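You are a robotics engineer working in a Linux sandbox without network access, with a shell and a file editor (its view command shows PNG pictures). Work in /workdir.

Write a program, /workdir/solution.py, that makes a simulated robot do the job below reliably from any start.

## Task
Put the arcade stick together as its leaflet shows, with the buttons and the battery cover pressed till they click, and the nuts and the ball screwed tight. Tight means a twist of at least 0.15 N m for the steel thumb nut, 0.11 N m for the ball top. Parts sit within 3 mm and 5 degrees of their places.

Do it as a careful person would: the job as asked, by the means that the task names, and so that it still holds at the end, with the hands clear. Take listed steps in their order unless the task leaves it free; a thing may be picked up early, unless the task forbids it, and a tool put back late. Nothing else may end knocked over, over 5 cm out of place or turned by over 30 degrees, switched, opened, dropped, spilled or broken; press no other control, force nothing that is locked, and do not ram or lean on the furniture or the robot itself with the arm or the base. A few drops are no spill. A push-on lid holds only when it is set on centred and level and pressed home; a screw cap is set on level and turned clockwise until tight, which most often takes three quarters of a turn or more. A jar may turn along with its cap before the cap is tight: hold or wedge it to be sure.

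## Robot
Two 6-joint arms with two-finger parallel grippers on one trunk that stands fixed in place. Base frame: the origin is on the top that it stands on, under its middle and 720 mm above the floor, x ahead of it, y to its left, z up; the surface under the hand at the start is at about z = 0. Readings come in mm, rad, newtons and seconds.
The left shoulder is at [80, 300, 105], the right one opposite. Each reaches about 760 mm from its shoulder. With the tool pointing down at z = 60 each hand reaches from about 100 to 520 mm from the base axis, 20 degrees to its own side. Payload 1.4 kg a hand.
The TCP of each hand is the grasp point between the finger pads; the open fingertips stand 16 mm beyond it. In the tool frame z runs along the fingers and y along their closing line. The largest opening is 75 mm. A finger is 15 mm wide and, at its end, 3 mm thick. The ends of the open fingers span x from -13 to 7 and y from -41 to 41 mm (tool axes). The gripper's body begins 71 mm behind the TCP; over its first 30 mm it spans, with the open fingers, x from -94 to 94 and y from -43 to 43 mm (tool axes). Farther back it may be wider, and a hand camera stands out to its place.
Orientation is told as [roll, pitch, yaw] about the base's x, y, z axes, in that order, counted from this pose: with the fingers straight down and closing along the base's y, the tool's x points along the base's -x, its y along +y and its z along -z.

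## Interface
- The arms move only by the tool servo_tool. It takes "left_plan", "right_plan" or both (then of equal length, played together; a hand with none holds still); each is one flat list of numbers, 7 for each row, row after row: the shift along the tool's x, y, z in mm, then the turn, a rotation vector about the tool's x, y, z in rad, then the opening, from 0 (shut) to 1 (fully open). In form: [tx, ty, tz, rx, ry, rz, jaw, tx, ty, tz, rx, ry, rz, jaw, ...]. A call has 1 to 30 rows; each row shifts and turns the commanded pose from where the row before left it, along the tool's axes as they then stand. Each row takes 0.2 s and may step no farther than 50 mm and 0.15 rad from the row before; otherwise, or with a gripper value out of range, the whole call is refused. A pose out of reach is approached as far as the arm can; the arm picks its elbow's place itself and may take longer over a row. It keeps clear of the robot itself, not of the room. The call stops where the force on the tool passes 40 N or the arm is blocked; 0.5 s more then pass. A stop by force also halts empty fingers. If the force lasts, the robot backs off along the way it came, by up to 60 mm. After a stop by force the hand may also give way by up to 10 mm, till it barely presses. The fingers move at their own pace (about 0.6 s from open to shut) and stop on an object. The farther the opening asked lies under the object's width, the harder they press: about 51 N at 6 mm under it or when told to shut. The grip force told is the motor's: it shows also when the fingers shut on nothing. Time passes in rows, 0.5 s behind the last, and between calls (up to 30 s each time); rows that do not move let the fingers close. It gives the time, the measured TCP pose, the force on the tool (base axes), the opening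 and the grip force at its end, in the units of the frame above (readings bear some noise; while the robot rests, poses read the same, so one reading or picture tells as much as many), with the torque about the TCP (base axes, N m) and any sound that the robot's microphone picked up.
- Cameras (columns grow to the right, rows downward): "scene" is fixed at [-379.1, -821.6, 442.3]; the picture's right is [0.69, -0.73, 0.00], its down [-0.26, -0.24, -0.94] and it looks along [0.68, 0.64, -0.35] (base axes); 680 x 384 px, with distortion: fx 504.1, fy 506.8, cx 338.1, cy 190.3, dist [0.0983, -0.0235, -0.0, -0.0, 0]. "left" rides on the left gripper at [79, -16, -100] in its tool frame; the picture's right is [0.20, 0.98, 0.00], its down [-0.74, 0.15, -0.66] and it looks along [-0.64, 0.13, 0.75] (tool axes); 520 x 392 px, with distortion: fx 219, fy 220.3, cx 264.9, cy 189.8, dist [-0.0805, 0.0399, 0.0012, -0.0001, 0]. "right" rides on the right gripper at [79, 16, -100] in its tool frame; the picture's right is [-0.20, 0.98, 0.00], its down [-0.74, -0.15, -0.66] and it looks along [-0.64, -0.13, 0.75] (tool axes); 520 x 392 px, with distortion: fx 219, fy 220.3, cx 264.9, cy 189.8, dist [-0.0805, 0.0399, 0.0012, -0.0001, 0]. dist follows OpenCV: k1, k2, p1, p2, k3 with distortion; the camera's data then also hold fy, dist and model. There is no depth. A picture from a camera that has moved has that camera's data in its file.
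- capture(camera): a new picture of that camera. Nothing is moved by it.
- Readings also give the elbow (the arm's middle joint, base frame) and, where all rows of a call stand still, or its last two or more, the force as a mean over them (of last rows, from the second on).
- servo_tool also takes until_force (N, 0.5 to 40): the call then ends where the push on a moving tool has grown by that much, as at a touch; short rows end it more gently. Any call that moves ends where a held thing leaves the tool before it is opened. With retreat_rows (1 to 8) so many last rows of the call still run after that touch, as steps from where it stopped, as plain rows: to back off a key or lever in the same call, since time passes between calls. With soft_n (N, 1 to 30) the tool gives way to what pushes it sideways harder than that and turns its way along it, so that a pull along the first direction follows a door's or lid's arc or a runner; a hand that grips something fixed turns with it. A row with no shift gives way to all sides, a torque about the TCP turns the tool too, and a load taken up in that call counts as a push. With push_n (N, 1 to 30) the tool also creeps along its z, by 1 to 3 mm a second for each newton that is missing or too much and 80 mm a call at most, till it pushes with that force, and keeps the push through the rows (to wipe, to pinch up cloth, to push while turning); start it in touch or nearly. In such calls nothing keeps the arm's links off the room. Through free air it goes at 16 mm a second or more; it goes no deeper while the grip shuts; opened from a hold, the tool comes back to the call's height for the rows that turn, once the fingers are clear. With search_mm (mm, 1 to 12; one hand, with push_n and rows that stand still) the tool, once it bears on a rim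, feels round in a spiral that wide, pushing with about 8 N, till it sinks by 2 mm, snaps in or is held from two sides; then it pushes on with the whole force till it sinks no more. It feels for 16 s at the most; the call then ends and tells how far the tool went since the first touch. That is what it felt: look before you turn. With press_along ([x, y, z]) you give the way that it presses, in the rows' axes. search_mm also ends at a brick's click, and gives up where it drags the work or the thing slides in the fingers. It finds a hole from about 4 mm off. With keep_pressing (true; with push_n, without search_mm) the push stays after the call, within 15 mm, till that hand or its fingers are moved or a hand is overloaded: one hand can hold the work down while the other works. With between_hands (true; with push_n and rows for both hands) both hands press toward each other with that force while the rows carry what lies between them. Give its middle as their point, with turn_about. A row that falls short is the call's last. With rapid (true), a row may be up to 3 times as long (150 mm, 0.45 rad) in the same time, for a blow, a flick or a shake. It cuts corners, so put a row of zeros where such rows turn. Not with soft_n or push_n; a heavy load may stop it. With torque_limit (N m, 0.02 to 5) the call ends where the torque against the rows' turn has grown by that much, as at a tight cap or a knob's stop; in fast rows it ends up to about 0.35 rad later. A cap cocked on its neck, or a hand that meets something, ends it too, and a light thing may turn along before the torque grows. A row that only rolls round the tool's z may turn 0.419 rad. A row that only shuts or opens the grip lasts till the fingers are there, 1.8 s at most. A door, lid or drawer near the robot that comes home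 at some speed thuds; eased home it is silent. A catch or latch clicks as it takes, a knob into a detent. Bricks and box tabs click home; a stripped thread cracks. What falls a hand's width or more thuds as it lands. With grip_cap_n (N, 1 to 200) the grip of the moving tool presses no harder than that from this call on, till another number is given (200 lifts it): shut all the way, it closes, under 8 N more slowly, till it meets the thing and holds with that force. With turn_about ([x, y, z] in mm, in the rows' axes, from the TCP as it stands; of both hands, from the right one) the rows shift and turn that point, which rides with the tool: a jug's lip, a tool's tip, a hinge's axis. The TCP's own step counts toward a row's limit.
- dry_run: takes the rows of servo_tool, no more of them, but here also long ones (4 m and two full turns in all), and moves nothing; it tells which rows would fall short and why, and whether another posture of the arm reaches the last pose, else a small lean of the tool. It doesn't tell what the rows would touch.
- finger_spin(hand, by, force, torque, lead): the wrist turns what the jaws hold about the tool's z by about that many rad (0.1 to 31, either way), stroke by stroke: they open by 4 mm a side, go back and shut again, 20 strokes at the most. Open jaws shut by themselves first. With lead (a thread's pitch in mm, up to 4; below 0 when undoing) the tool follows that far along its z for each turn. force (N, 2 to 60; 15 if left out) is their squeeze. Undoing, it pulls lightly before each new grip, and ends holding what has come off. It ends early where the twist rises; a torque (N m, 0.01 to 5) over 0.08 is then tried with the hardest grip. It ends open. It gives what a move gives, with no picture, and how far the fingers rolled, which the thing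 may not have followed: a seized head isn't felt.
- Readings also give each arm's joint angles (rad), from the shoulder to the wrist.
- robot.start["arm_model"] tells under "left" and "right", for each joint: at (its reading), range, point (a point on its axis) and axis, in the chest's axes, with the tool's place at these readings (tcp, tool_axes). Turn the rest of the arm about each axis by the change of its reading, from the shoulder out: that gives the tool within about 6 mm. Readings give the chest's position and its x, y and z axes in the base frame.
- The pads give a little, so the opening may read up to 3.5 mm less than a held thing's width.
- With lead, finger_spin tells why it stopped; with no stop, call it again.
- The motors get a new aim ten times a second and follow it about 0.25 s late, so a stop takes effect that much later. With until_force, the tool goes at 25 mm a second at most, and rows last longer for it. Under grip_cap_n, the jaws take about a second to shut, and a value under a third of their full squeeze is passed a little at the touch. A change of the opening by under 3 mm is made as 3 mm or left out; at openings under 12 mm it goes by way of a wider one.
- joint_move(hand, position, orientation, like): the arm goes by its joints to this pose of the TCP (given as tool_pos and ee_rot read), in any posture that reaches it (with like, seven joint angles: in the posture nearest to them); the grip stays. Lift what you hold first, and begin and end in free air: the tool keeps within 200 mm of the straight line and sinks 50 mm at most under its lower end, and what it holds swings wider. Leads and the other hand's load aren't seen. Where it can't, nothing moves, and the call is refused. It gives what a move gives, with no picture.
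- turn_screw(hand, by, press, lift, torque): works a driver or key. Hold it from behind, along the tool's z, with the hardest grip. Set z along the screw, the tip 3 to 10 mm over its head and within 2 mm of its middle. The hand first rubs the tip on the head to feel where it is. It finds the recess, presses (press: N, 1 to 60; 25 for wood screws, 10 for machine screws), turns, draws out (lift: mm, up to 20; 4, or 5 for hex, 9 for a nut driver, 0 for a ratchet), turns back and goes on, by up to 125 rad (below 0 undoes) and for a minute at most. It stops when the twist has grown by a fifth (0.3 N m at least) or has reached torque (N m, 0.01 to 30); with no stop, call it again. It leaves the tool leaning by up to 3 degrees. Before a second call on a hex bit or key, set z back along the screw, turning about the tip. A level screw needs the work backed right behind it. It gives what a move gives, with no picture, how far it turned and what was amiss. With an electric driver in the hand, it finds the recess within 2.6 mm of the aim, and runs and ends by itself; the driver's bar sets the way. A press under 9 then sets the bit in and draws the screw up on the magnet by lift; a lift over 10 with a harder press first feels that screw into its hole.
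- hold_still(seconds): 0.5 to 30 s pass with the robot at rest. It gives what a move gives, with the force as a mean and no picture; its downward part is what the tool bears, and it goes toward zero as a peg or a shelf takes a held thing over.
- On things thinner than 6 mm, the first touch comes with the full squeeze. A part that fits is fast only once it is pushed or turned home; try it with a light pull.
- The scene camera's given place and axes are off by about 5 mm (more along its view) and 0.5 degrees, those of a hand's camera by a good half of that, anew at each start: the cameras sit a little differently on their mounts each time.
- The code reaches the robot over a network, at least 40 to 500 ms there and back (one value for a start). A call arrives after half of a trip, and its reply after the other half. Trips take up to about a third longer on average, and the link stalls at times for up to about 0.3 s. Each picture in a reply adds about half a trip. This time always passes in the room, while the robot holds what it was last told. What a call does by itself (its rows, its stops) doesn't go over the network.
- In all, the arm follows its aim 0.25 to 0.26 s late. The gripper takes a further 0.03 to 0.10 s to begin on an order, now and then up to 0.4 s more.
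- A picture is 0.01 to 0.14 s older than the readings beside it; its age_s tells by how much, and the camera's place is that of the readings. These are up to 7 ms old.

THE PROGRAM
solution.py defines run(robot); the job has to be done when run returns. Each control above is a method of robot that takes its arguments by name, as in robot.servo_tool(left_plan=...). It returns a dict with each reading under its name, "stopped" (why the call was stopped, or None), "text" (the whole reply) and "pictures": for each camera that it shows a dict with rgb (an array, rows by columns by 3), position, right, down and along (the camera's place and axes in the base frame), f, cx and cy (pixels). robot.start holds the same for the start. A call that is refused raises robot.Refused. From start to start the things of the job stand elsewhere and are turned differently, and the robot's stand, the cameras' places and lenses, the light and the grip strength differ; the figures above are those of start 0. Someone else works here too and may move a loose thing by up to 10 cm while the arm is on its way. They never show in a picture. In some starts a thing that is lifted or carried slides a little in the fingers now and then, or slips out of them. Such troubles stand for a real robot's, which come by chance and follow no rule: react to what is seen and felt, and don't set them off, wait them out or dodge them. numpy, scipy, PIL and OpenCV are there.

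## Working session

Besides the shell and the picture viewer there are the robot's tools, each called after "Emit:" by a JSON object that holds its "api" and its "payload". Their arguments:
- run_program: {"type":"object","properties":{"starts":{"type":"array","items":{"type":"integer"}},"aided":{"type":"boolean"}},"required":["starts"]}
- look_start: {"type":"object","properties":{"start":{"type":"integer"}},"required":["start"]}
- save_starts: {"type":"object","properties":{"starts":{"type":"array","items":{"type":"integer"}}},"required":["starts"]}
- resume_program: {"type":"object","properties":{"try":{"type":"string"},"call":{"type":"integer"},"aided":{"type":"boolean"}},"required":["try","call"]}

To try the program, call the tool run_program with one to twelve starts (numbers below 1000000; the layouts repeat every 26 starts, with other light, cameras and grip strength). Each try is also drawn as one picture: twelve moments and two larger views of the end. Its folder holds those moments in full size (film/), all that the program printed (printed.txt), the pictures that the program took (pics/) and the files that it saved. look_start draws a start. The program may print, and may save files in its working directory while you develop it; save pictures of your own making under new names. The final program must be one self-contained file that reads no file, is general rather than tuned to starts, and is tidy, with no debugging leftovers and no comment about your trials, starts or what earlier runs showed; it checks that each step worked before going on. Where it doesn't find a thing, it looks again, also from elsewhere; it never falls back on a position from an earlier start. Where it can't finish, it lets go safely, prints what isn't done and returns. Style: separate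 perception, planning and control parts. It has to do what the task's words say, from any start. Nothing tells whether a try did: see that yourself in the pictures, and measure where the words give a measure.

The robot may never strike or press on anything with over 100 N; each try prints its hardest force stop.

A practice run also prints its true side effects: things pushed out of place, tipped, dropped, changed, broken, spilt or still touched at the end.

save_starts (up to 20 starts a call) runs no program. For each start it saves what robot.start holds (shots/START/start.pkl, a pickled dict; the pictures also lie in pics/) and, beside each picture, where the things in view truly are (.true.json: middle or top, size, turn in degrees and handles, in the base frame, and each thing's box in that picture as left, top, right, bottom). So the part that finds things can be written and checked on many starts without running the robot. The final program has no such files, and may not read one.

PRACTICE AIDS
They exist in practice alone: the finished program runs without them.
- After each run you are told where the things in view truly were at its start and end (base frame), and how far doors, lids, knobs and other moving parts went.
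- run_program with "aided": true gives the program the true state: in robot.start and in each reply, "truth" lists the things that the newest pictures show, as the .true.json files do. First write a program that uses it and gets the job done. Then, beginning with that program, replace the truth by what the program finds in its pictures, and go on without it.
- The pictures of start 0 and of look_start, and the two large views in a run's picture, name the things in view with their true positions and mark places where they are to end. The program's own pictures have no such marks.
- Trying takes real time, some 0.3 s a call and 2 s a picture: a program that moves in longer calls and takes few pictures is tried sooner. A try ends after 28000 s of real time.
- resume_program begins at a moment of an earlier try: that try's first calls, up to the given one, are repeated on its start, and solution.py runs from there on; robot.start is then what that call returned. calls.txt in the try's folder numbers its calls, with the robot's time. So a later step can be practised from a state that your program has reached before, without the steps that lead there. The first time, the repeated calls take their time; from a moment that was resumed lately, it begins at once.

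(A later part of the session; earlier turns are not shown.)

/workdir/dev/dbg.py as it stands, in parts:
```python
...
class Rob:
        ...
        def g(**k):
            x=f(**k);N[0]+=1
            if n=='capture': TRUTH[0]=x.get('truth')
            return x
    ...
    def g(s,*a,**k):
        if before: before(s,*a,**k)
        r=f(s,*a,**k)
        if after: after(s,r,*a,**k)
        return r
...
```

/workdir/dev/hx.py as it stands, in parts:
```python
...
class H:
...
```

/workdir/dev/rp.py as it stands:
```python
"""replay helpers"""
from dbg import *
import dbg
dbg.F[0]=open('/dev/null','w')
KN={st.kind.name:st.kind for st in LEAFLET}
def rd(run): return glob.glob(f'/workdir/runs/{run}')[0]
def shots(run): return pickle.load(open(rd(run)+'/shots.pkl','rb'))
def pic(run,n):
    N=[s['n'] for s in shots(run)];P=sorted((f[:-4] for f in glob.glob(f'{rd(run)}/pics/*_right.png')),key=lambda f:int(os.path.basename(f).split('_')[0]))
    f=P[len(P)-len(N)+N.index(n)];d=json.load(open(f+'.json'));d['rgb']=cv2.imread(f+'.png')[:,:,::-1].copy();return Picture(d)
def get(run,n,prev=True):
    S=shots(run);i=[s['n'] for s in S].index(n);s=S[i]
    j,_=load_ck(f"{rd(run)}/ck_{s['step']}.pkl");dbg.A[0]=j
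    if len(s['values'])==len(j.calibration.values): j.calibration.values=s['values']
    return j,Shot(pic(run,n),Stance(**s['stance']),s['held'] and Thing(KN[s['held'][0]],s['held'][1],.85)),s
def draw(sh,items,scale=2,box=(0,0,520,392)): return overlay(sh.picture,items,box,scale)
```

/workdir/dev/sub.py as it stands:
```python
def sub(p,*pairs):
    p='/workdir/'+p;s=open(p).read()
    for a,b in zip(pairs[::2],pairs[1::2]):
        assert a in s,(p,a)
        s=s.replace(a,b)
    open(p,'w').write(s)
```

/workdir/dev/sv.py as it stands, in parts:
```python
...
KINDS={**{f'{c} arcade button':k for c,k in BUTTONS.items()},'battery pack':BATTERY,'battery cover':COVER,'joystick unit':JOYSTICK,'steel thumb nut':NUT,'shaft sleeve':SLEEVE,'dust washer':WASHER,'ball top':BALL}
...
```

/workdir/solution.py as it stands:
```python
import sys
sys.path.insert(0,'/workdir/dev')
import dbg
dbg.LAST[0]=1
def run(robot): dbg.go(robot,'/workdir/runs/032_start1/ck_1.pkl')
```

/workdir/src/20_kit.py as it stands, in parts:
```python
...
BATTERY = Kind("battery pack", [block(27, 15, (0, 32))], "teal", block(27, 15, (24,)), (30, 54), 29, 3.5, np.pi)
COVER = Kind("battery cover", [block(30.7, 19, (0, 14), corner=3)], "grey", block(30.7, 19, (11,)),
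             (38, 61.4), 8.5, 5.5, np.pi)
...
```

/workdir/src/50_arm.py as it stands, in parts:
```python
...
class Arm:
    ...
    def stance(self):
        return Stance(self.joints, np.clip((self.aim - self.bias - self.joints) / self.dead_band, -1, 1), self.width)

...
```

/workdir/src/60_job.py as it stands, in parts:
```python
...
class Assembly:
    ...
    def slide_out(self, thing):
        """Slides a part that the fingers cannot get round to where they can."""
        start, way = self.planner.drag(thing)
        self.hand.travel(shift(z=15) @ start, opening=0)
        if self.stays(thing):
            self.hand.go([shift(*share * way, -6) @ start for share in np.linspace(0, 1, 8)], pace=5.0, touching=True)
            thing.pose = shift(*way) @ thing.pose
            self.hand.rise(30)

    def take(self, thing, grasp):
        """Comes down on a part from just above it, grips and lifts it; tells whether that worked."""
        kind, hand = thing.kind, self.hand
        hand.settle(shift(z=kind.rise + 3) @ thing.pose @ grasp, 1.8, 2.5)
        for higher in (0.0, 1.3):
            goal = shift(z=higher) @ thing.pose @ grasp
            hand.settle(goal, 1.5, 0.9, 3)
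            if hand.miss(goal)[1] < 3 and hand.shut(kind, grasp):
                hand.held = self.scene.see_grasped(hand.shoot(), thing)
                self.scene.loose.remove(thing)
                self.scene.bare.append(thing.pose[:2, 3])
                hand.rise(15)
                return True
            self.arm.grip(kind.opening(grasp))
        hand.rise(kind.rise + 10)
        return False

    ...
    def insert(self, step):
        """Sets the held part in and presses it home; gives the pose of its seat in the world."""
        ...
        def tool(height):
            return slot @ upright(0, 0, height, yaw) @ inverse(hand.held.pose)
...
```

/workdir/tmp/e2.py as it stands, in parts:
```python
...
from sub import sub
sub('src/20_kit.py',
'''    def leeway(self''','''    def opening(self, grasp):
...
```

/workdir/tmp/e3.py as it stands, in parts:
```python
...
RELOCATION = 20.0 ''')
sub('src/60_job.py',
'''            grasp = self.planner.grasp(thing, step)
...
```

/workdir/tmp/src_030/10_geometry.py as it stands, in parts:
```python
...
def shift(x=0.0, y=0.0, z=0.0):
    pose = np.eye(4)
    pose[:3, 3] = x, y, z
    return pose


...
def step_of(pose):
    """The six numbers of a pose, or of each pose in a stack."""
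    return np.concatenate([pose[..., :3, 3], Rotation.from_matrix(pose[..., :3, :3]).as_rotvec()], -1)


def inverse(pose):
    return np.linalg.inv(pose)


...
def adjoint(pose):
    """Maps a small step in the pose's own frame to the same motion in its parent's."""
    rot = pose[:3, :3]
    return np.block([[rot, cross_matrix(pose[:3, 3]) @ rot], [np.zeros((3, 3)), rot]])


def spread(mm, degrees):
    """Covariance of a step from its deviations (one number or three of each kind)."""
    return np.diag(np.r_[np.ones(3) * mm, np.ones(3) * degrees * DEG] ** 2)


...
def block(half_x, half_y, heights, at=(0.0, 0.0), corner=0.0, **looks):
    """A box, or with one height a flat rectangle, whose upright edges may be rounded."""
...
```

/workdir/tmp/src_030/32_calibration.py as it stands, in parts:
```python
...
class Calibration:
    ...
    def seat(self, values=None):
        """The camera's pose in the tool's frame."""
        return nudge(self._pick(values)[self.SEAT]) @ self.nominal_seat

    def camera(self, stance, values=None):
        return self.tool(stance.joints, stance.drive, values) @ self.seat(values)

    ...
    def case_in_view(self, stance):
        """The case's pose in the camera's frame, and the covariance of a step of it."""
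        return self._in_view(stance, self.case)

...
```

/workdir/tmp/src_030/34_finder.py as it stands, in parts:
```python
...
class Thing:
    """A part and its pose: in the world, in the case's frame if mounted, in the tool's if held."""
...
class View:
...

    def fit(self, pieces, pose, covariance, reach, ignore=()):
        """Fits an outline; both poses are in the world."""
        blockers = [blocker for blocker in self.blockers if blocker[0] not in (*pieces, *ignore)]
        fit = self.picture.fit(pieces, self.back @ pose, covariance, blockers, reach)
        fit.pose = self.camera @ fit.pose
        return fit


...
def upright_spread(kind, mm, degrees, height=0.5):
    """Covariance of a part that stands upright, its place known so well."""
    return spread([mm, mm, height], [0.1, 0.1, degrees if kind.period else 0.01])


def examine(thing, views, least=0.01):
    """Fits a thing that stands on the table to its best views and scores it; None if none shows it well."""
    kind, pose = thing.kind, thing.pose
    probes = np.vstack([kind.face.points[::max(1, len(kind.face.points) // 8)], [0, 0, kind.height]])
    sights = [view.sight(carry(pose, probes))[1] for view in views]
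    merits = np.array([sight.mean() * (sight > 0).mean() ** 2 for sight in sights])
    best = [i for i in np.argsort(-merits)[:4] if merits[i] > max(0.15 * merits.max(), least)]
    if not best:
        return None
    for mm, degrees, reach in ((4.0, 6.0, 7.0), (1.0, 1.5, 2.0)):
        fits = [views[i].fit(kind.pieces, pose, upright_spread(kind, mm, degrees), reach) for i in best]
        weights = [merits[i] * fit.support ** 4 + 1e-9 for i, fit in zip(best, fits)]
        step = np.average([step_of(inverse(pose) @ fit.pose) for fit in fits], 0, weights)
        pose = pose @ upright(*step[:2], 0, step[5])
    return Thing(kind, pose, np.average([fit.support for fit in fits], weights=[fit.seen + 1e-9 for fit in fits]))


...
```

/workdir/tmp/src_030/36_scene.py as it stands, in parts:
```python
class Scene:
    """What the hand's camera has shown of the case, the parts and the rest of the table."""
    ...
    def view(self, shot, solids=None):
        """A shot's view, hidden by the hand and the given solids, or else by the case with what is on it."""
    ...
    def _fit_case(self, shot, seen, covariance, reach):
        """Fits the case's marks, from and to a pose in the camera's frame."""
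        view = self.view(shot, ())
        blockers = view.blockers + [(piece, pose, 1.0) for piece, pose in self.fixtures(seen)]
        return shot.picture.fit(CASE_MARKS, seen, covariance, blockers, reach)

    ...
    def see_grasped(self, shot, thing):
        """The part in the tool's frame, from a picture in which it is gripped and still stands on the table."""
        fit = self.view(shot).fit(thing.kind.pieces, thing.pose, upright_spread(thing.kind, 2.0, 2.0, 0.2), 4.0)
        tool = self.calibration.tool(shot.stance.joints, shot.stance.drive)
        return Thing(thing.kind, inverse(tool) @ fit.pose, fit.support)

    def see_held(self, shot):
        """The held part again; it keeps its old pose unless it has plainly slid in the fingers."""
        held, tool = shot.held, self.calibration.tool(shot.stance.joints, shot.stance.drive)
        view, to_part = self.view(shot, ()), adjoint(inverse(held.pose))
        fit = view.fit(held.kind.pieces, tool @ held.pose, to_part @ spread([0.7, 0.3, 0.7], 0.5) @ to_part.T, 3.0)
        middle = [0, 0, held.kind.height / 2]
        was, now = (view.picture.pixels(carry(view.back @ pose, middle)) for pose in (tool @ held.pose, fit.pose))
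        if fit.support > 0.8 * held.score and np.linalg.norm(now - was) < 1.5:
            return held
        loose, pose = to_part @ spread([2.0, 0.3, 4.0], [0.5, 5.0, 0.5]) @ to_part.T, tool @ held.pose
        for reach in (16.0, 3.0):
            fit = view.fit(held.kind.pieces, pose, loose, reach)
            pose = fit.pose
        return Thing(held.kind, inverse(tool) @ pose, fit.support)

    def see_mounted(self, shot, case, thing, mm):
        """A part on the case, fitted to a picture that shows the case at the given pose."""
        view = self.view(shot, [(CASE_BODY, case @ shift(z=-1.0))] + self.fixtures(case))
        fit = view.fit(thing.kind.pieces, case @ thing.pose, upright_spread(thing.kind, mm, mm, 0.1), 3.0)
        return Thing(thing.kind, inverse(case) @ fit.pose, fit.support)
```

```bash
cd /workdir; cat > dev/t25.py <<'E'
"""in-hand slide: picture shift of the held part against its grasp picture, and truth z error"""
from rp import *
from sv import KINDS
for run in sys.argv[1:]:
    S=shots(run);print(run)
    for step in range(16):
        I=[i for i,s in enumerate(S) if s['step']==step and s['held']]
        if not I: continue
        i0=max(i for i in I if i-1 not in I);I=[i for i in I if i>=i0];kind=LEAFLET[step].kind;H=S[i0]['held'][1];o=''
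        for i in I[:4]:
            s=S[i]
            j,sh,_=get(run,s['n']);cal=j.calibration;tool=cal.tool(sh.stance.joints,sh.stance.drive)
            v=j.scene.view(sh,());tp=adjoint(inverse(H))
            f=v.fit(kind.pieces,tool@H,tp@spread([0.01,0.5,4],0.01)@tp.T,6.)
            d=(inverse(tool)@f.pose-H)[:3,3]
            exp,cov=cal.case_in_view(sh.stance);g=j.scene._fit_case(sh,exp,cov+Scene.CASE_SHIFT,8.)
            t=[t for t in s['truth'] or [] if KINDS.get(t['name']) is kind and t['foot_top_z'][0]>48]
            e=''
            if t and g.support>.6:
                t=max(t,key=lambda t:t['foot_top_z'][0]);inc=inverse(g.pose)@inverse(cal.seat())@H
                e='%4.1f t%d'%(inc[2,3]+46-(t['foot_top_z'][0]+t['foot_top_z'][1]-kind.height)/2,t['tilt'])
            o+=' | dz%5.1f dy%4.1f s%.2f true %-8s'%(d[2],d[1],f.support,e)
        print('  %2d %-13s z%.1f'%(step,kind.name[:13],H[2,3]),o)
E
OMP_NUM_THREADS=1 python dev/t25.py 030_start{8,4,14} 032_start{10,16,18,2}
```

```text
030_start8
   0 battery pack  z38.9  | dz  1.9 dy 0.4 s0.82 true  1.1 t4  | dz  2.1 dy 0.5 s0.96 true  1.4 t1 
   1 battery cover z15.5  | dz  2.7 dy-0.0 s0.64 true  3.2 t5  | dz  3.1 dy 0.4 s0.74 true  3.0 t1  | dz  3.1 dy 0.3 s0.84 true  3.0 t1  | dz  2.9 dy 0.3 s0.80 true  3.4 t1 
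   2 white button  z34.4  | dz  0.4 dy 0.0 s1.00 true -0.5 t4  | dz  0.7 dy-0.1 s1.00 true  0.1 t1 
   3 white button  z36.2  | dz  0.3 dy 0.1 s0.82 true -1.5 t4  | dz  0.4 dy-0.1 s1.00 true -1.0 t1 
   4 green button  z34.2  | dz  0.5 dy 0.1 s0.90 true -0.0 t1  | dz  0.4 dy-0.3 s0.85 true -0.9 t1 
   5 yellow button z35.9  | dz  0.5 dy-0.0 s0.98 true -0.6 t1  | dz -0.2 dy 0.0 s0.79 true -0.4 t0 
   6 red button    z37.5  | dz  0.8 dy-0.2 s0.90 true -0.6 t1  | dz  0.0 dy-0.2 s0.96 true -0.7 t0 
   7 purple button z35.5  | dz  0.1 dy 0.2 s0.91 true  0.2 t0  | dz  0.2 dy-0.0 s1.00 true -0.1 t0 
   8 orange button z33.7  | dz  0.4 dy-0.2 s1.00 true  0.3 t0  | dz  0.3 dy-0.1 s0.98 true -0.3 t0 
   9 blue button   z33.7  | dz  0.1 dy-0.1 s0.90 true -0.7 t0  | dz  0.1 dy-0.1 s0.88 true -0.7 t0 
  10 joystick unit z54.3  | dz -0.0 dy 0.1 s0.83 true  0.2 t1  | dz -0.0 dy 0.1 s0.86 true         
  11 thumb nut     z14.6  | dz  0.0 dy 0.1 s0.89 true          | dz  0.4 dy 0.0 s0.82 true          | dz  0.5 dy 0.1 s0.77 true          | dz  0.5 dy 0.0 s0.79 true         
  12 thumb nut     z13.6  | dz  2.3 dy-0.0 s0.87 true  1.4 t6  | dz  2.1 dy-0.1 s0.80 true  2.1 t2 
  13 shaft sleeve  z27.9  | dz  0.3 dy 0.4 s0.77 true  0.4 t0  | dz  0.3 dy 0.4 s0.79 true  0.6 t0 
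  14 dust washer   z17.6  | dz  0.3 dy-0.1 s0.83 true  0.1 t0  | dz  0.2 dy 0.0 s0.75 true  0.6 t1 
  15 ball top      z19.6  | dz -0.7 dy-0.5 s0.98 true -0.2 t0  | dz -0.3 dy-0.4 s0.90 true  0.1 t0 
030_start4
   0 battery pack  z40.4  | dz  0.0 dy 0.1 s1.00 true -1.7 t2  | dz  0.1 dy-0.2 s0.89 true -1.1 t1 
   1 battery cover z16.4  | dz  0.4 dy-0.0 s0.90 true -0.1 t1  | dz  0.5 dy 0.1 s0.91 true -0.2 t1  | dz  0.5 dy 0.0 s0.90 true -0.5 t1 
   2 white button  z35.8  | dz  0.2 dy 0.1 s0.97 true -0.5 t1  | dz  0.2 dy 0.0 s0.89 true -0.5 t1 
   3 white button  z34.8  | dz  0.1 dy 0.0 s0.94 true -0.8 t1  | dz  0.3 dy-0.0 s1.00 true -0.8 t1 
   4 green button  z35.8  | dz  0.5 dy 0.1 s0.93 true -0.2 t0  | dz  0.2 dy-0.0 s0.84 true -0.3 t0 
   5 yellow button z34.7  | dz  0.4 dy-0.1 s1.00 true -0.3 t1  | dz -0.0 dy-0.1 s0.74 true -0.1 t1 
   6 red button    z34.5  | dz  0.3 dy-0.1 s0.98 true -0.7 t1  | dz -0.0 dy-0.1 s0.86 true  0.1 t1 
   7 purple button z35.6  | dz  0.2 dy 0.0 s1.00 true -1.1 t2  | dz -0.2 dy 0.2 s0.76 true -0.4 t1 
   8 orange button z36.4  | dz  0.2 dy-0.2 s1.00 true -1.0 t1  | dz  0.2 dy-0.2 s0.98 true -0.8 t0  | dz  0.1 dy-0.1 s0.98 true -0.3 t1 
   9 blue button   z35.9  | dz -0.1 dy 0.0 s0.98 true -0.5 t1  | dz  0.0 dy-0.1 s0.93 true -0.8 t1 
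  10 joystick unit z53.5  | dz  0.0 dy 0.0 s0.88 true -0.5 t1  | dz  0.0 dy 0.1 s0.90 true  0.1 t0 
  11 thumb nut     z16.7  | dz -0.0 dy 0.1 s0.97 true -0.2 t1  | dz  0.0 dy-0.0 s0.92 true -0.4 t1 
  12 thumb nut     z15.1  | dz  0.1 dy-0.1 s0.95 true -0.3 t0  | dz -0.0 dy-0.1 s0.87 true  0.1 t1 
  13 shaft sleeve  z27.4  | dz  0.3 dy-0.0 s0.76 true  0.3 t0  | dz  0.2 dy 0.0 s0.74 true -0.0 t1 
  14 dust washer   z17.4  | dz -0.0 dy 0.0 s0.90 true  0.0 t0  | dz -0.0 dy 0.0 s0.92 true -0.5 t0  | dz -0.0 dy 0.0 s0.92 true -0.3 t0 
  15 ball top      z18.8  | dz -0.8 dy-0.0 s0.94 true          | dz -0.5 dy 0.1 s0.96 true          | dz -0.5 dy 0.0 s0.94 true          | dz -0.6 dy 0.0 s0.96 true         
030_start14
   0 battery pack  z38.0  | dz  0.0 dy-0.3 s0.99 true -1.4 t1  | dz  0.0 dy 0.1 s0.95 true -1.9 t1 
   1 battery cover z15.5  | dz  1.4 dy 0.2 s0.96 true  1.8 t4  | dz  1.5 dy 0.2 s0.89 true  0.7 t2  | dz  1.5 dy 0.1 s0.87 true  1.0 t2 
   2 white button  z33.8  | dz -5.0 dy 0.0 s0.72 true  0.1 t1  | dz  0.5 dy-0.0 s1.00 true  0.1 t1 
   3 white button  z37.3  | dz  0.1 dy 0.1 s0.95 true -0.3 t1  | dz  0.4 dy-0.0 s1.00 true -0.7 t1 
   4 green button  z35.5  | dz  0.5 dy 0.1 s0.91 true -0.8 t1  | dz  0.3 dy 0.1 s0.87 true -0.6 t1 
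   5 yellow button z35.1  | dz  0.4 dy-0.0 s1.00 true -0.7 t0  | dz  0.1 dy-0.1 s0.91 true -0.7 t0 
   6 red button    z33.7  | dz  0.6 dy-0.1 s1.00 true -0.3 t1  | dz  0.1 dy-0.0 s0.91 true -0.4 t1 
   7 purple button z37.3  | dz -0.0 dy 0.1 s0.91 true -0.5 t1  | dz -0.3 dy 0.2 s0.96 true -0.6 t0 
   8 orange button z38.5  | dz  0.2 dy 0.1 s0.96 true -1.0 t1  | dz  0.1 dy-0.2 s0.90 true -1.6 t1 
   9 blue button   z35.1  | dz  0.2 dy 0.1 s1.00 true -0.6 t0  | dz  0.1 dy 0.1 s0.91 true -0.6 t0 
  10 joystick unit z54.7  | dz -0.0 dy 0.0 s0.90 true  0.5 t1  | dz -0.0 dy 0.1 s0.87 true  0.2 t0 
  11 thumb nut     z16.8  | dz -0.1 dy 0.0 s0.89 true -0.3 t1  | dz  0.2 dy-0.0 s0.85 true -0.5 t1 
  12 thumb nut     z15.9  | dz  0.2 dy-0.1 s0.90 true          | dz -0.1 dy 0.1 s0.93 true         
  13 shaft sleeve  z27.5  | dz  0.3 dy 0.5 s0.86 true -0.5 t0  | dz  0.4 dy 0.4 s0.86 true -1.1 t0 
  14 dust washer   z18.2  | dz  0.1 dy-0.1 s0.84 true -0.2 t0  | dz  0.2 dy-0.1 s0.87 true  0.0 t0 
  15 ball top      z19.3  | dz -0.2 dy-0.3 s0.91 true -0.3 t1  | dz -0.3 dy-0.4 s1.00 true  0.0 t1 
032_start10
   0 battery pack  z39.6  | dz  0.3 dy 0.1 s0.97 true -0.8 t4  | dz  0.1 dy 0.2 s0.97 true -0.3 t1 
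   1 battery cover z15.6  | dz  2.2 dy 0.1 s0.80 true  1.8 t5  | dz  2.4 dy 0.1 s0.94 true  2.9 t0 
032_start16
   0 battery pack  z40.1  | dz  0.1 dy 0.1 s1.00 true -1.5 t2  | dz  0.1 dy-0.1 s0.82 true -1.7 t0 
   1 battery cover z14.5  | dz  3.5 dy 0.2 s0.71 true  3.5 t3  | dz  4.0 dy 0.4 s0.82 true  3.6 t1 
032_start18
   0 battery pack  z39.7  | dz -0.1 dy 0.1 s0.97 true -1.6 t1  | dz -0.1 dy 0.0 s0.97 true -1.4 t1 
   1 battery cover z14.8  | dz -0.1 dy 0.0 s0.91 true -0.5 t1  | dz  0.5 dy-0.0 s0.92 true -0.5 t1  | dz  0.4 dy-0.0 s0.93 true -0.2 t0 
032_start2
   0 battery pack  z37.9  | dz -0.1 dy 0.1 s0.95 true -1.9 t1  | dz -0.1 dy 0.0 s0.92 true -1.7 t1 
   1 battery cover z13.7  | dz  0.5 dy 0.0 s0.94 true -0.2 t1  | dz  0.6 dy-0.0 s0.92 true  0.0 t1  | dz  0.8 dy 0.1 s0.90 true -0.5 t0  | dz  0.6 dy-0.0 s0.88 true -0.2 t0 
```

```bash
cd /workdir; cat > tmp/e4.py <<'E'
import sys,re;sys.path.insert(0,'dev')
from sub import sub
s=open('src/36_scene.py').read()
a=s.index('    def see_held');b=s.index('    def see_mounted')
s=s[:a]+'''    def see_held(self, shot):
        """The held part again. It may have sunk in the fingers or, less likely, have swung in them."""
        held, tool = shot.held, self.calibration.tool(shot.stance.joints, shot.stance.drive)
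        view, to_part = self.view(shot, ()), adjoint(inverse(held.pose))

        def fitted(covariance, reach, doubt):
            pose = tool @ held.pose
            for window in (reach, 2.0):
                fit = view.fit(held.kind.pieces, pose, covariance, window)
                pose = fit.pose
            return Thing(held.kind, inverse(tool) @ pose, fit.support - doubt)
        best = max(fitted(spread([0.1, 0.1, 1.0], 0.1), 2.5, 0.0), fitted(spread([0.1, 0.1, 5.0], 0.1), 12.0, 0.1),
                   fitted(to_part @ spread([2.0, 0.3, 4.0], [0.5, 5.0, 0.5]) @ to_part.T, 16.0, 0.2),
                   key=lambda thing: thing.score)
        return best if best.score > 0.5 and np.linalg.norm((best.pose - held.pose)[:3, 3]) > 1.0 else held

'''+s[b:]
open('src/36_scene.py','w').write(s)
sub('src/60_job.py','''            thing.pose = shift(*way) @ thing.pose
''','''            self.scene.loose.remove(thing)
''')
sub('src/20_kit.py','block(30.7, 19, (0, 14), corner=3)]','block(30.8, 18.8, (0.5, 13.7), corner=2)]')
E
python tmp/e4.py; cat > dev/t26.py <<'E'
"""see_held on all held pictures, against the grasp picture's pose"""
from rp import *
from sv import KINDS
n=0
for run in sys.argv[1:]:
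    S=shots(run);H=None
    for i,s in enumerate(S):
        if not s['held']: H=None;continue
        if H is None: H=s['held'][1];k=0
        k+=1
        if k>4: continue
        j,sh,_=get(run,s['n']);sh.held.pose=H;kind=sh.held.kind;r=j.scene.see_held(sh);n+=1;cal=j.calibration
        exp,cov=cal.case_in_view(sh.stance);g=j.scene._fit_case(sh,exp,cov+Scene.CASE_SHIFT,8.)
        t=[t for t in s['truth'] or [] if KINDS.get(t['name']) is kind and t['foot_top_z'][0]>48];e=None
        if t and g.support>.6:
            t=max(t,key=lambda t:t['foot_top_z'][0]);inc=inverse(g.pose)@inverse(cal.seat())@r.pose
            e=inc[2,3]+46-(t['foot_top_z'][0]+t['foot_top_z'][1]-kind.height)/2
        if r is not sh.held or (e is not None and abs(e)>1.8):
            print(run,s['n'],kind.name,k,'moved',(step_of(inverse(H)@r.pose)/[1,1,1,DEG,DEG,DEG]).round(1),'%.2f'%r.score,'zerr',e and round(e,1))
print(n)
E
OMP_NUM_THREADS=1 python dev/t26.py 030_start{8,4,14,2,13} 032_start{10,16,18,2,3,12,24} 034_start1
```

```text
030_start8 52 battery pack 1 moved [ 0.1  0.1 -2.1 -0.   0.  -0. ] 0.80 zerr -1.0
030_start8 54 battery pack 2 moved [ 0.   0.2 -2.2 -0.  -0.  -0. ] 0.91 zerr -0.8
030_start8 79 battery cover 1 moved [-0.5  0.  -3.6 -0.2  3.1 -0.8] 0.71 zerr -0.5
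030_start8 81 battery cover 2 moved [ 0.9 -0.3 -1.7 -0.1  0.4 -0.8] 0.77 zerr 1.3
030_start8 85 battery cover 3 moved [ 0.2 -0.2 -2.7  0.   0.1 -0.1] 0.82 zerr 0.2
030_start8 89 battery cover 4 moved [ 0.1 -0.2 -2.5  0.   0.1 -0.1] 0.85 zerr 0.7
030_start8 661 thumb nut 1 moved [ 0.   0.  -2.3 -0.  -0.  -0. ] 0.87 zerr -0.9
030_start8 663 thumb nut 2 moved [ 0.   0.  -2.1 -0.   0.   0. ] 0.82 zerr -0.0
030_start14 50 battery pack 2 moved [-0. -0.  0. -0.  0. -0.] 0.85 zerr -1.9
030_start14 77 battery cover 1 moved [ 0.3 -0.1 -1.2  0.   0.  -0.1] 0.99 zerr 0.5
030_start14 79 battery cover 2 moved [ 0.4 -0.1 -1.   0.   0.  -0. ] 0.87 zerr -0.4
030_start14 87 battery cover 3 moved [ 0.4 -0.1 -1.   0.   0.  -0. ] 0.86 zerr -0.1
030_start2 782 purple button 1 moved [-0.  0. -0. -0.  0. -0.] 0.85 zerr -1.9
030_start13 74 battery cover 2 moved [ 0.3  0.1  2.1 -0.   0.1 -0. ] 0.89 zerr 1.9
030_start13 78 battery cover 3 moved [ 0.2  0.1  2.2 -0.   0.1 -0. ] 0.86 zerr 2.3
030_start13 85 battery cover 4 moved [ 0.2  0.1  2.  -0.   0.1 -0. ] 0.89 zerr 2.3
030_start13 719 ball top 2 moved [ 3.7  0.8 -0.7  0.9 -3.5 -0. ] 0.80 zerr None
030_start13 725 ball top 3 moved [ 3.6  0.7 -0.9  0.7 -2.9 -0. ] 0.78 zerr None
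030_start13 731 ball top 4 moved [ 3.6  0.7 -0.8  0.7 -2.8 -0. ] 0.80 zerr None
030_start13 810 ball top 2 moved [ 3.5  0.7 -0.7  0.9 -3.5 -0. ] 0.78 zerr -0.7
030_start13 814 ball top 3 moved [ 3.7  0.8 -0.9  0.7 -2.9 -0. ] 0.78 zerr -0.1
030_start13 819 ball top 4 moved [ 3.6  0.8 -0.9  0.8 -3.1 -0. ] 0.78 zerr -0.8
032_start10 77 battery cover 1 moved [-0.1 -0.1 -2.2  0.   0.  -0. ] 0.90 zerr -0.5
032_start10 79 battery cover 2 moved [ 0.  -0.1 -2.2  0.  -0.   0. ] 0.98 zerr 0.6
032_start16 74 battery cover 1 moved [ 0.1 -0.1 -3.3  0.   0.1 -0.1] 0.78 zerr 0.1
032_start16 76 battery cover 2 moved [ 0.2 -0.2 -3.7  0.   0.1 -0.1] 0.78 zerr -0.2
032_start2 52 battery pack 1 moved [ 0.  0.  0. -0.  0. -0.] 0.85 zerr -1.9
032_start12 147 battery cover 2 moved [ 1.3 -0.3  1.3 -0.1 -2.7 -0.3] 0.79 zerr 0.6
238
```

```bash
cd /workdir; cat > dev/t27.py <<'E'
"""see_grasped with and without the foot's edges, against a fit in the held pictures"""
from rp import *
import collections
out=collections.defaultdict(list)
for run in sys.argv[1:]:
    S=shots(run)
    for i,s in enumerate(S[:-1]):
        if not s['held'] or S[i-1]['held'] or not S[i+1]['held']: continue
        j,g,_=get(run,S[i-1]['n']);cal=j.calibration;H=s['held'][1];kind=KN[s['held'][0]]
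        if 'button' in kind.name: continue
        tool=cal.tool(g.stance.joints,g.stance.drive);v=j.scene.view(g);blk=[b for b in v.blockers if b[0] not in kind.pieces]
        _,sh,_=get(run,S[i+1]['n']);v2=j.scene.view(sh,());t2=cal.tool(sh.stance.joints,sh.stance.drive);o=[]
        for keep in (None,lambda p:p[:,2]>1):
            f=g.picture.fit(kind.pieces,v.back@tool@H,upright_spread(kind,2,2,.2),blk,4.,keep);H2=inverse(tool)@v.camera@f.pose
            f2=v2.fit(kind.pieces,t2@H2,spread([.1,.1,5],.1),6.);f2=v2.fit(kind.pieces,f2.pose,spread([.1,.1,5],.1),2.)
            o.append('%5.1f s%.2f'%(step_of(inverse(t2@H2)@f2.pose)[2],f.support))
        out[kind.name].append((run,o))
for k,v in out.items():
    print(k)
    for r,o in v: print('   ',r.ljust(12),*o)
E
OMP_NUM_THREADS=1 python dev/t27.py 030_start{8,4,14,2,13} 032_start{10,16,18,2,3,12,24} 034_start1
```

```text
battery pack
    030_start8    -2.1 s1.00  -1.8 s1.00
    030_start4     0.2 s1.00   0.2 s1.00
    030_start14    0.1 s1.00   0.2 s1.00
    030_start2     0.1 s0.97   0.2 s1.00
    030_start13    0.0 s0.97   0.3 s1.00
    032_start10   -0.2 s1.00   0.1 s1.00
    032_start16    0.2 s0.99   0.4 s0.97
    032_start18    0.7 s1.00   0.6 s1.00
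    032_start2     0.3 s0.97   0.3 s1.00
    032_start3     0.2 s1.00   0.2 s1.00
    032_start12    0.1 s0.87   0.2 s1.00
    032_start24   -0.1 s1.00  -0.1 s1.00
battery cover
    030_start8    -2.8 s0.92  -2.6 s0.94
    030_start4     0.8 s0.74  -0.1 s1.00
    030_start14   -1.3 s0.90  -1.6 s0.88
    030_start13    1.8 s0.58   1.8 s0.84
    032_start10   -2.6 s0.83  -2.1 s0.97
    032_start16   -3.7 s0.86  -2.9 s0.89
    032_start18    1.4 s0.64  -0.2 s0.97
    032_start2    -0.4 s0.89   1.3 s0.95
    032_start3     0.1 s0.81   0.2 s0.93
    032_start12   -0.5 s0.96  -0.1 s0.95
    032_start24   -0.2 s0.96  -0.0 s0.98
    034_start1    -0.0 s0.91   0.3 s0.98
joystick unit
    030_start8     0.0 s0.77   0.0 s0.83
    030_start4    -0.1 s0.91  -0.1 s0.97
    030_start14    0.0 s0.90   0.0 s0.96
    030_start2    -0.0 s0.89  -0.0 s0.96
    030_start13   -0.0 s0.89  -0.0 s0.95
thumb nut
    030_start8     0.1 s0.86   0.1 s0.94
    030_start8    -0.2 s0.84   0.1 s0.85
    030_start8    -0.3 s0.92  -0.4 s0.94
    030_start8     0.0 s0.82  -0.1 s0.79
    030_start8    -2.2 s0.81  -2.3 s0.77
    030_start4    -0.0 s0.95  -0.1 s0.98
    030_start4     0.0 s0.88   0.1 s0.88
    030_start14   -0.1 s0.95  -0.2 s0.96
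    030_start14   -0.0 s0.89   0.0 s0.85
    030_start2     0.0 s0.87   0.1 s0.94
    030_start2     0.1 s1.00   0.1 s1.00
    030_start13    0.1 s0.88   0.1 s1.00
    030_start13    0.2 s0.00   0.2 s0.00
shaft sleeve
    030_start8    -0.2 s0.76   0.0 s0.74
    030_start4    -0.1 s0.70   0.7 s0.61
    030_start14   -0.8 s0.53  -0.8 s0.53
    030_start2     0.1 s0.85   0.6 s0.67
    030_start13    0.0 s0.98  -0.0 s0.97
dust washer
    030_start8    -0.3 s0.84   0.0 s0.73
    030_start4     0.1 s0.88  -0.1 s0.79
    030_start14   -0.0 s0.72  -0.0 s0.70
    030_start2     0.1 s0.97  -0.1 s0.95
    030_start13   -0.1 s0.84  -0.2 s0.78
ball top
    030_start8     0.3 s0.58   0.3 s0.58
    030_start4     0.4 s1.00   0.4 s1.00
    030_start14    0.3 s1.00   0.3 s1.00
    030_start2     0.5 s0.91   0.5 s0.96
    030_start2    -0.0 s0.89  -0.0 s0.93
    030_start2     0.4 s0.89   0.4 s0.89
    030_start13    0.6 s0.82   0.6 s0.86
    030_start13   -0.1 s0.78  -0.0 s0.77
```

```bash
cd /workdir; cat > tmp/e5.py <<'E'
import sys,re;sys.path.insert(0,'dev')
from sub import sub
sub('src/34_finder.py','''    def fit(self, pieces, pose, covariance, reach, ignore=()):
        """Fits an outline; both poses are in the world."""
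        blockers = [blocker for blocker in self.blockers if blocker[0] not in (*pieces, *ignore)]
        fit = self.picture.fit(pieces, self.back @ pose, covariance, blockers, reach)
        fit.pose = self.camera @ fit.pose
        return fit
''','''    def fit(self, pieces, pose, covariance, reach, keep=None):
        """Fits an outline; both poses are in the world."""
        blockers = [blocker for blocker in self.blockers if blocker[0] not in pieces]
        fit = self.picture.fit(pieces, self.back @ pose, covariance, blockers, reach, keep)
        fit.pose = self.camera @ fit.pose
        return fit

    def fit_standing(self, kind, pose, covariance, reach):
        """Fits a part that stands on the table; the foot of a grey one melts into its shadow, and is left out."""
        return self.fit(kind.pieces, pose, covariance, reach, lambda rim: (rim[:, 2] > 1) | (kind.paint != "grey"))
''','views[i].fit(kind.pieces, pose, upright_spread(kind, mm, degrees), reach)','views[i].fit_standing(kind, pose, upright_spread(kind, mm, degrees), reach)')
sub('src/36_scene.py','self.view(shot).fit(thing.kind.pieces, thing.pose,','self.view(shot).fit_standing(thing.kind, thing.pose,')
E
python tmp/e5.py; cat dev/t11.py | head -30; OMP_NUM_THREADS=1 python dev/t11.py 1 2 6 10 12 13 2>&1 | cut -c1-220
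```

```text
from sv import *
import time
ALL=[BUTTONS[c] for c in ('white','white',*RINGS)]+[BATTERY,COVER,JOYSTICK,NUT,NUT,SLEEVE,WASHER,BALL]
ims=[]
for s in map(int,sys.argv[1:]):
    L,cal0,truth=load(s);t0=time.time()
    cal=Calibration(L[0]['seat']);sc=Scene(cal);shots=[Shot(Picture(l['data']),Stance(**l['stance'])) for l in L]
    todo=shots[:10];log=''
    for rnd in range(2):
        left=[]
        for sh in todo:
            r=sc.see_case(sh);log+='.' if r is None else 'x'
            if r is None: left.append(sh)
        todo=left;log+=' '
    for sh in shots[10:]:
        sc.see_fingers(sh);r=sc.see_case(sh);log+='.' if r is None else 'x'
    t1=time.time();V=[sc.view(sh) for sh in shots];sc.take_stock(shots,ALL);t2=time.time();sc.map_clutter(shots)
    M=cal.case()@inverse(cal0.case());out=[]
    for t in sc.loose:
        d=min([apart(M@P,t.pose) for k,P in truth if k is t.kind]+[999])
        out.append(f"{t.kind.name[:3]}{t.score:.2f}"+('' if d<4 else f'!!{d:.0f}@{t.pose[:2,3].round()}'))
    print(s,log,'places',(len(cal.values)-24)//3,len(sc.loose),'t %.0f %.0f %.0f'%(t1-t0,t2-t1,time.time()-t2),' '.join(out))
    sh,_=paint_share(V,'wood',0.);im=cv2.resize(np.dstack([sh*120]*3).astype(np.uint8),None,fx=1.5,fy=1.5)
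    P=lambda p:(int((p[1]+680)/2),int(p[0]/2))
    for p in sc.clutter[np.argsort(sc.clutter[:,2])]: cv2.circle(im,P(p),1,(255-int(p[2]),0,int(p[2])),-1)
    for t in sc.loose: cv2.polylines(im,[np.array([P(q) for q in carry(t.pose,t.kind.face.points)[cv2.convexHull(t.kind.face.points[:,:2].astype(np.float32),returnPoints=False).ravel()]])],True,(0,255,0))
    ims.append(im[::-1,::-1].copy())
mont(ims,3,f'tmp/m{sys.argv[1]}.png',sys.argv[1:])
import resource;print('peak MB',resource.getrusage(resource.RUSAGE_SELF).ru_maxrss/1024)
1 ....xxxxxx xxxx xxxxxxxx places 1 16 t 4 8 1 whi0.99 whi0.97 gre0.90 yel0.92 red0.93 pur0.90 ora0.90 blu0.97 bat0.95 bat0.99 joy0.93 thu0.97 thu0.96 sha0.97 dus0.98 bal0.99
2 ....xxxxxx .xxx xxxxxxxx places 1 16 t 4 6 1 whi0.99 whi0.98 gre0.90 yel0.97 red0.93 pur1.00 ora0.92 blu0.97 bat0.96 bat0.99 joy0.88 thu0.98 thu0.95 sha0.99 dus0.97 bal0.97
6 ....xxxxxx xx.x xxxxxxxx places 1 16 t 7 7 1 whi0.99 whi0.97 gre0.89 yel0.98 red0.91 pur0.95 ora0.94 blu0.96 bat0.99 bat0.99 joy0.91 thu0.99 thu0.98 sha1.00 dus0.99 bal0.99
10 ...xxxxxxx xxx xxxxxxxx places 1 16 t 5 7 1 whi0.99 whi0.96 gre0.97 yel0.97 red0.82 pur0.97 ora0.96 blu1.00 bat0.96 bat0.97 joy0.90 thu0.96 thu0.93 sha0.93 dus0.93 bal0.97!!999@[470.   9.]
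12 ....xxxxxx xxxx xxxxxxxx places 1 16 t 3 7 1 whi1.00 whi0.98 gre0.90 yel0.94 red0.86 pur0.95 ora0.95 blu0.99 bat0.97 bat0.99 joy0.89 thu0.96 thu0.95 sha0.97 dus0.98 bal0.97!!999@[412. -28.]
13 ....xxxxxx ..xx xxxxxxxx places 1 16 t 3 7 1 whi0.99 whi0.98 gre0.91 yel0.94 red0.85 pur1.00 ora0.96 blu0.98 bat0.88 bat0.98 joy0.84 thu0.97 thu0.96 sha0.88 dus0.95 bal0.97
peak MB 213.93359375
```

```bash
cd /workdir; cp tmp/debug_solution.py solution.py; cat solution.py
```

```text
import sys
sys.path.insert(0,'/workdir/dev')
import dbg
def run(robot): dbg.go(robot)
```

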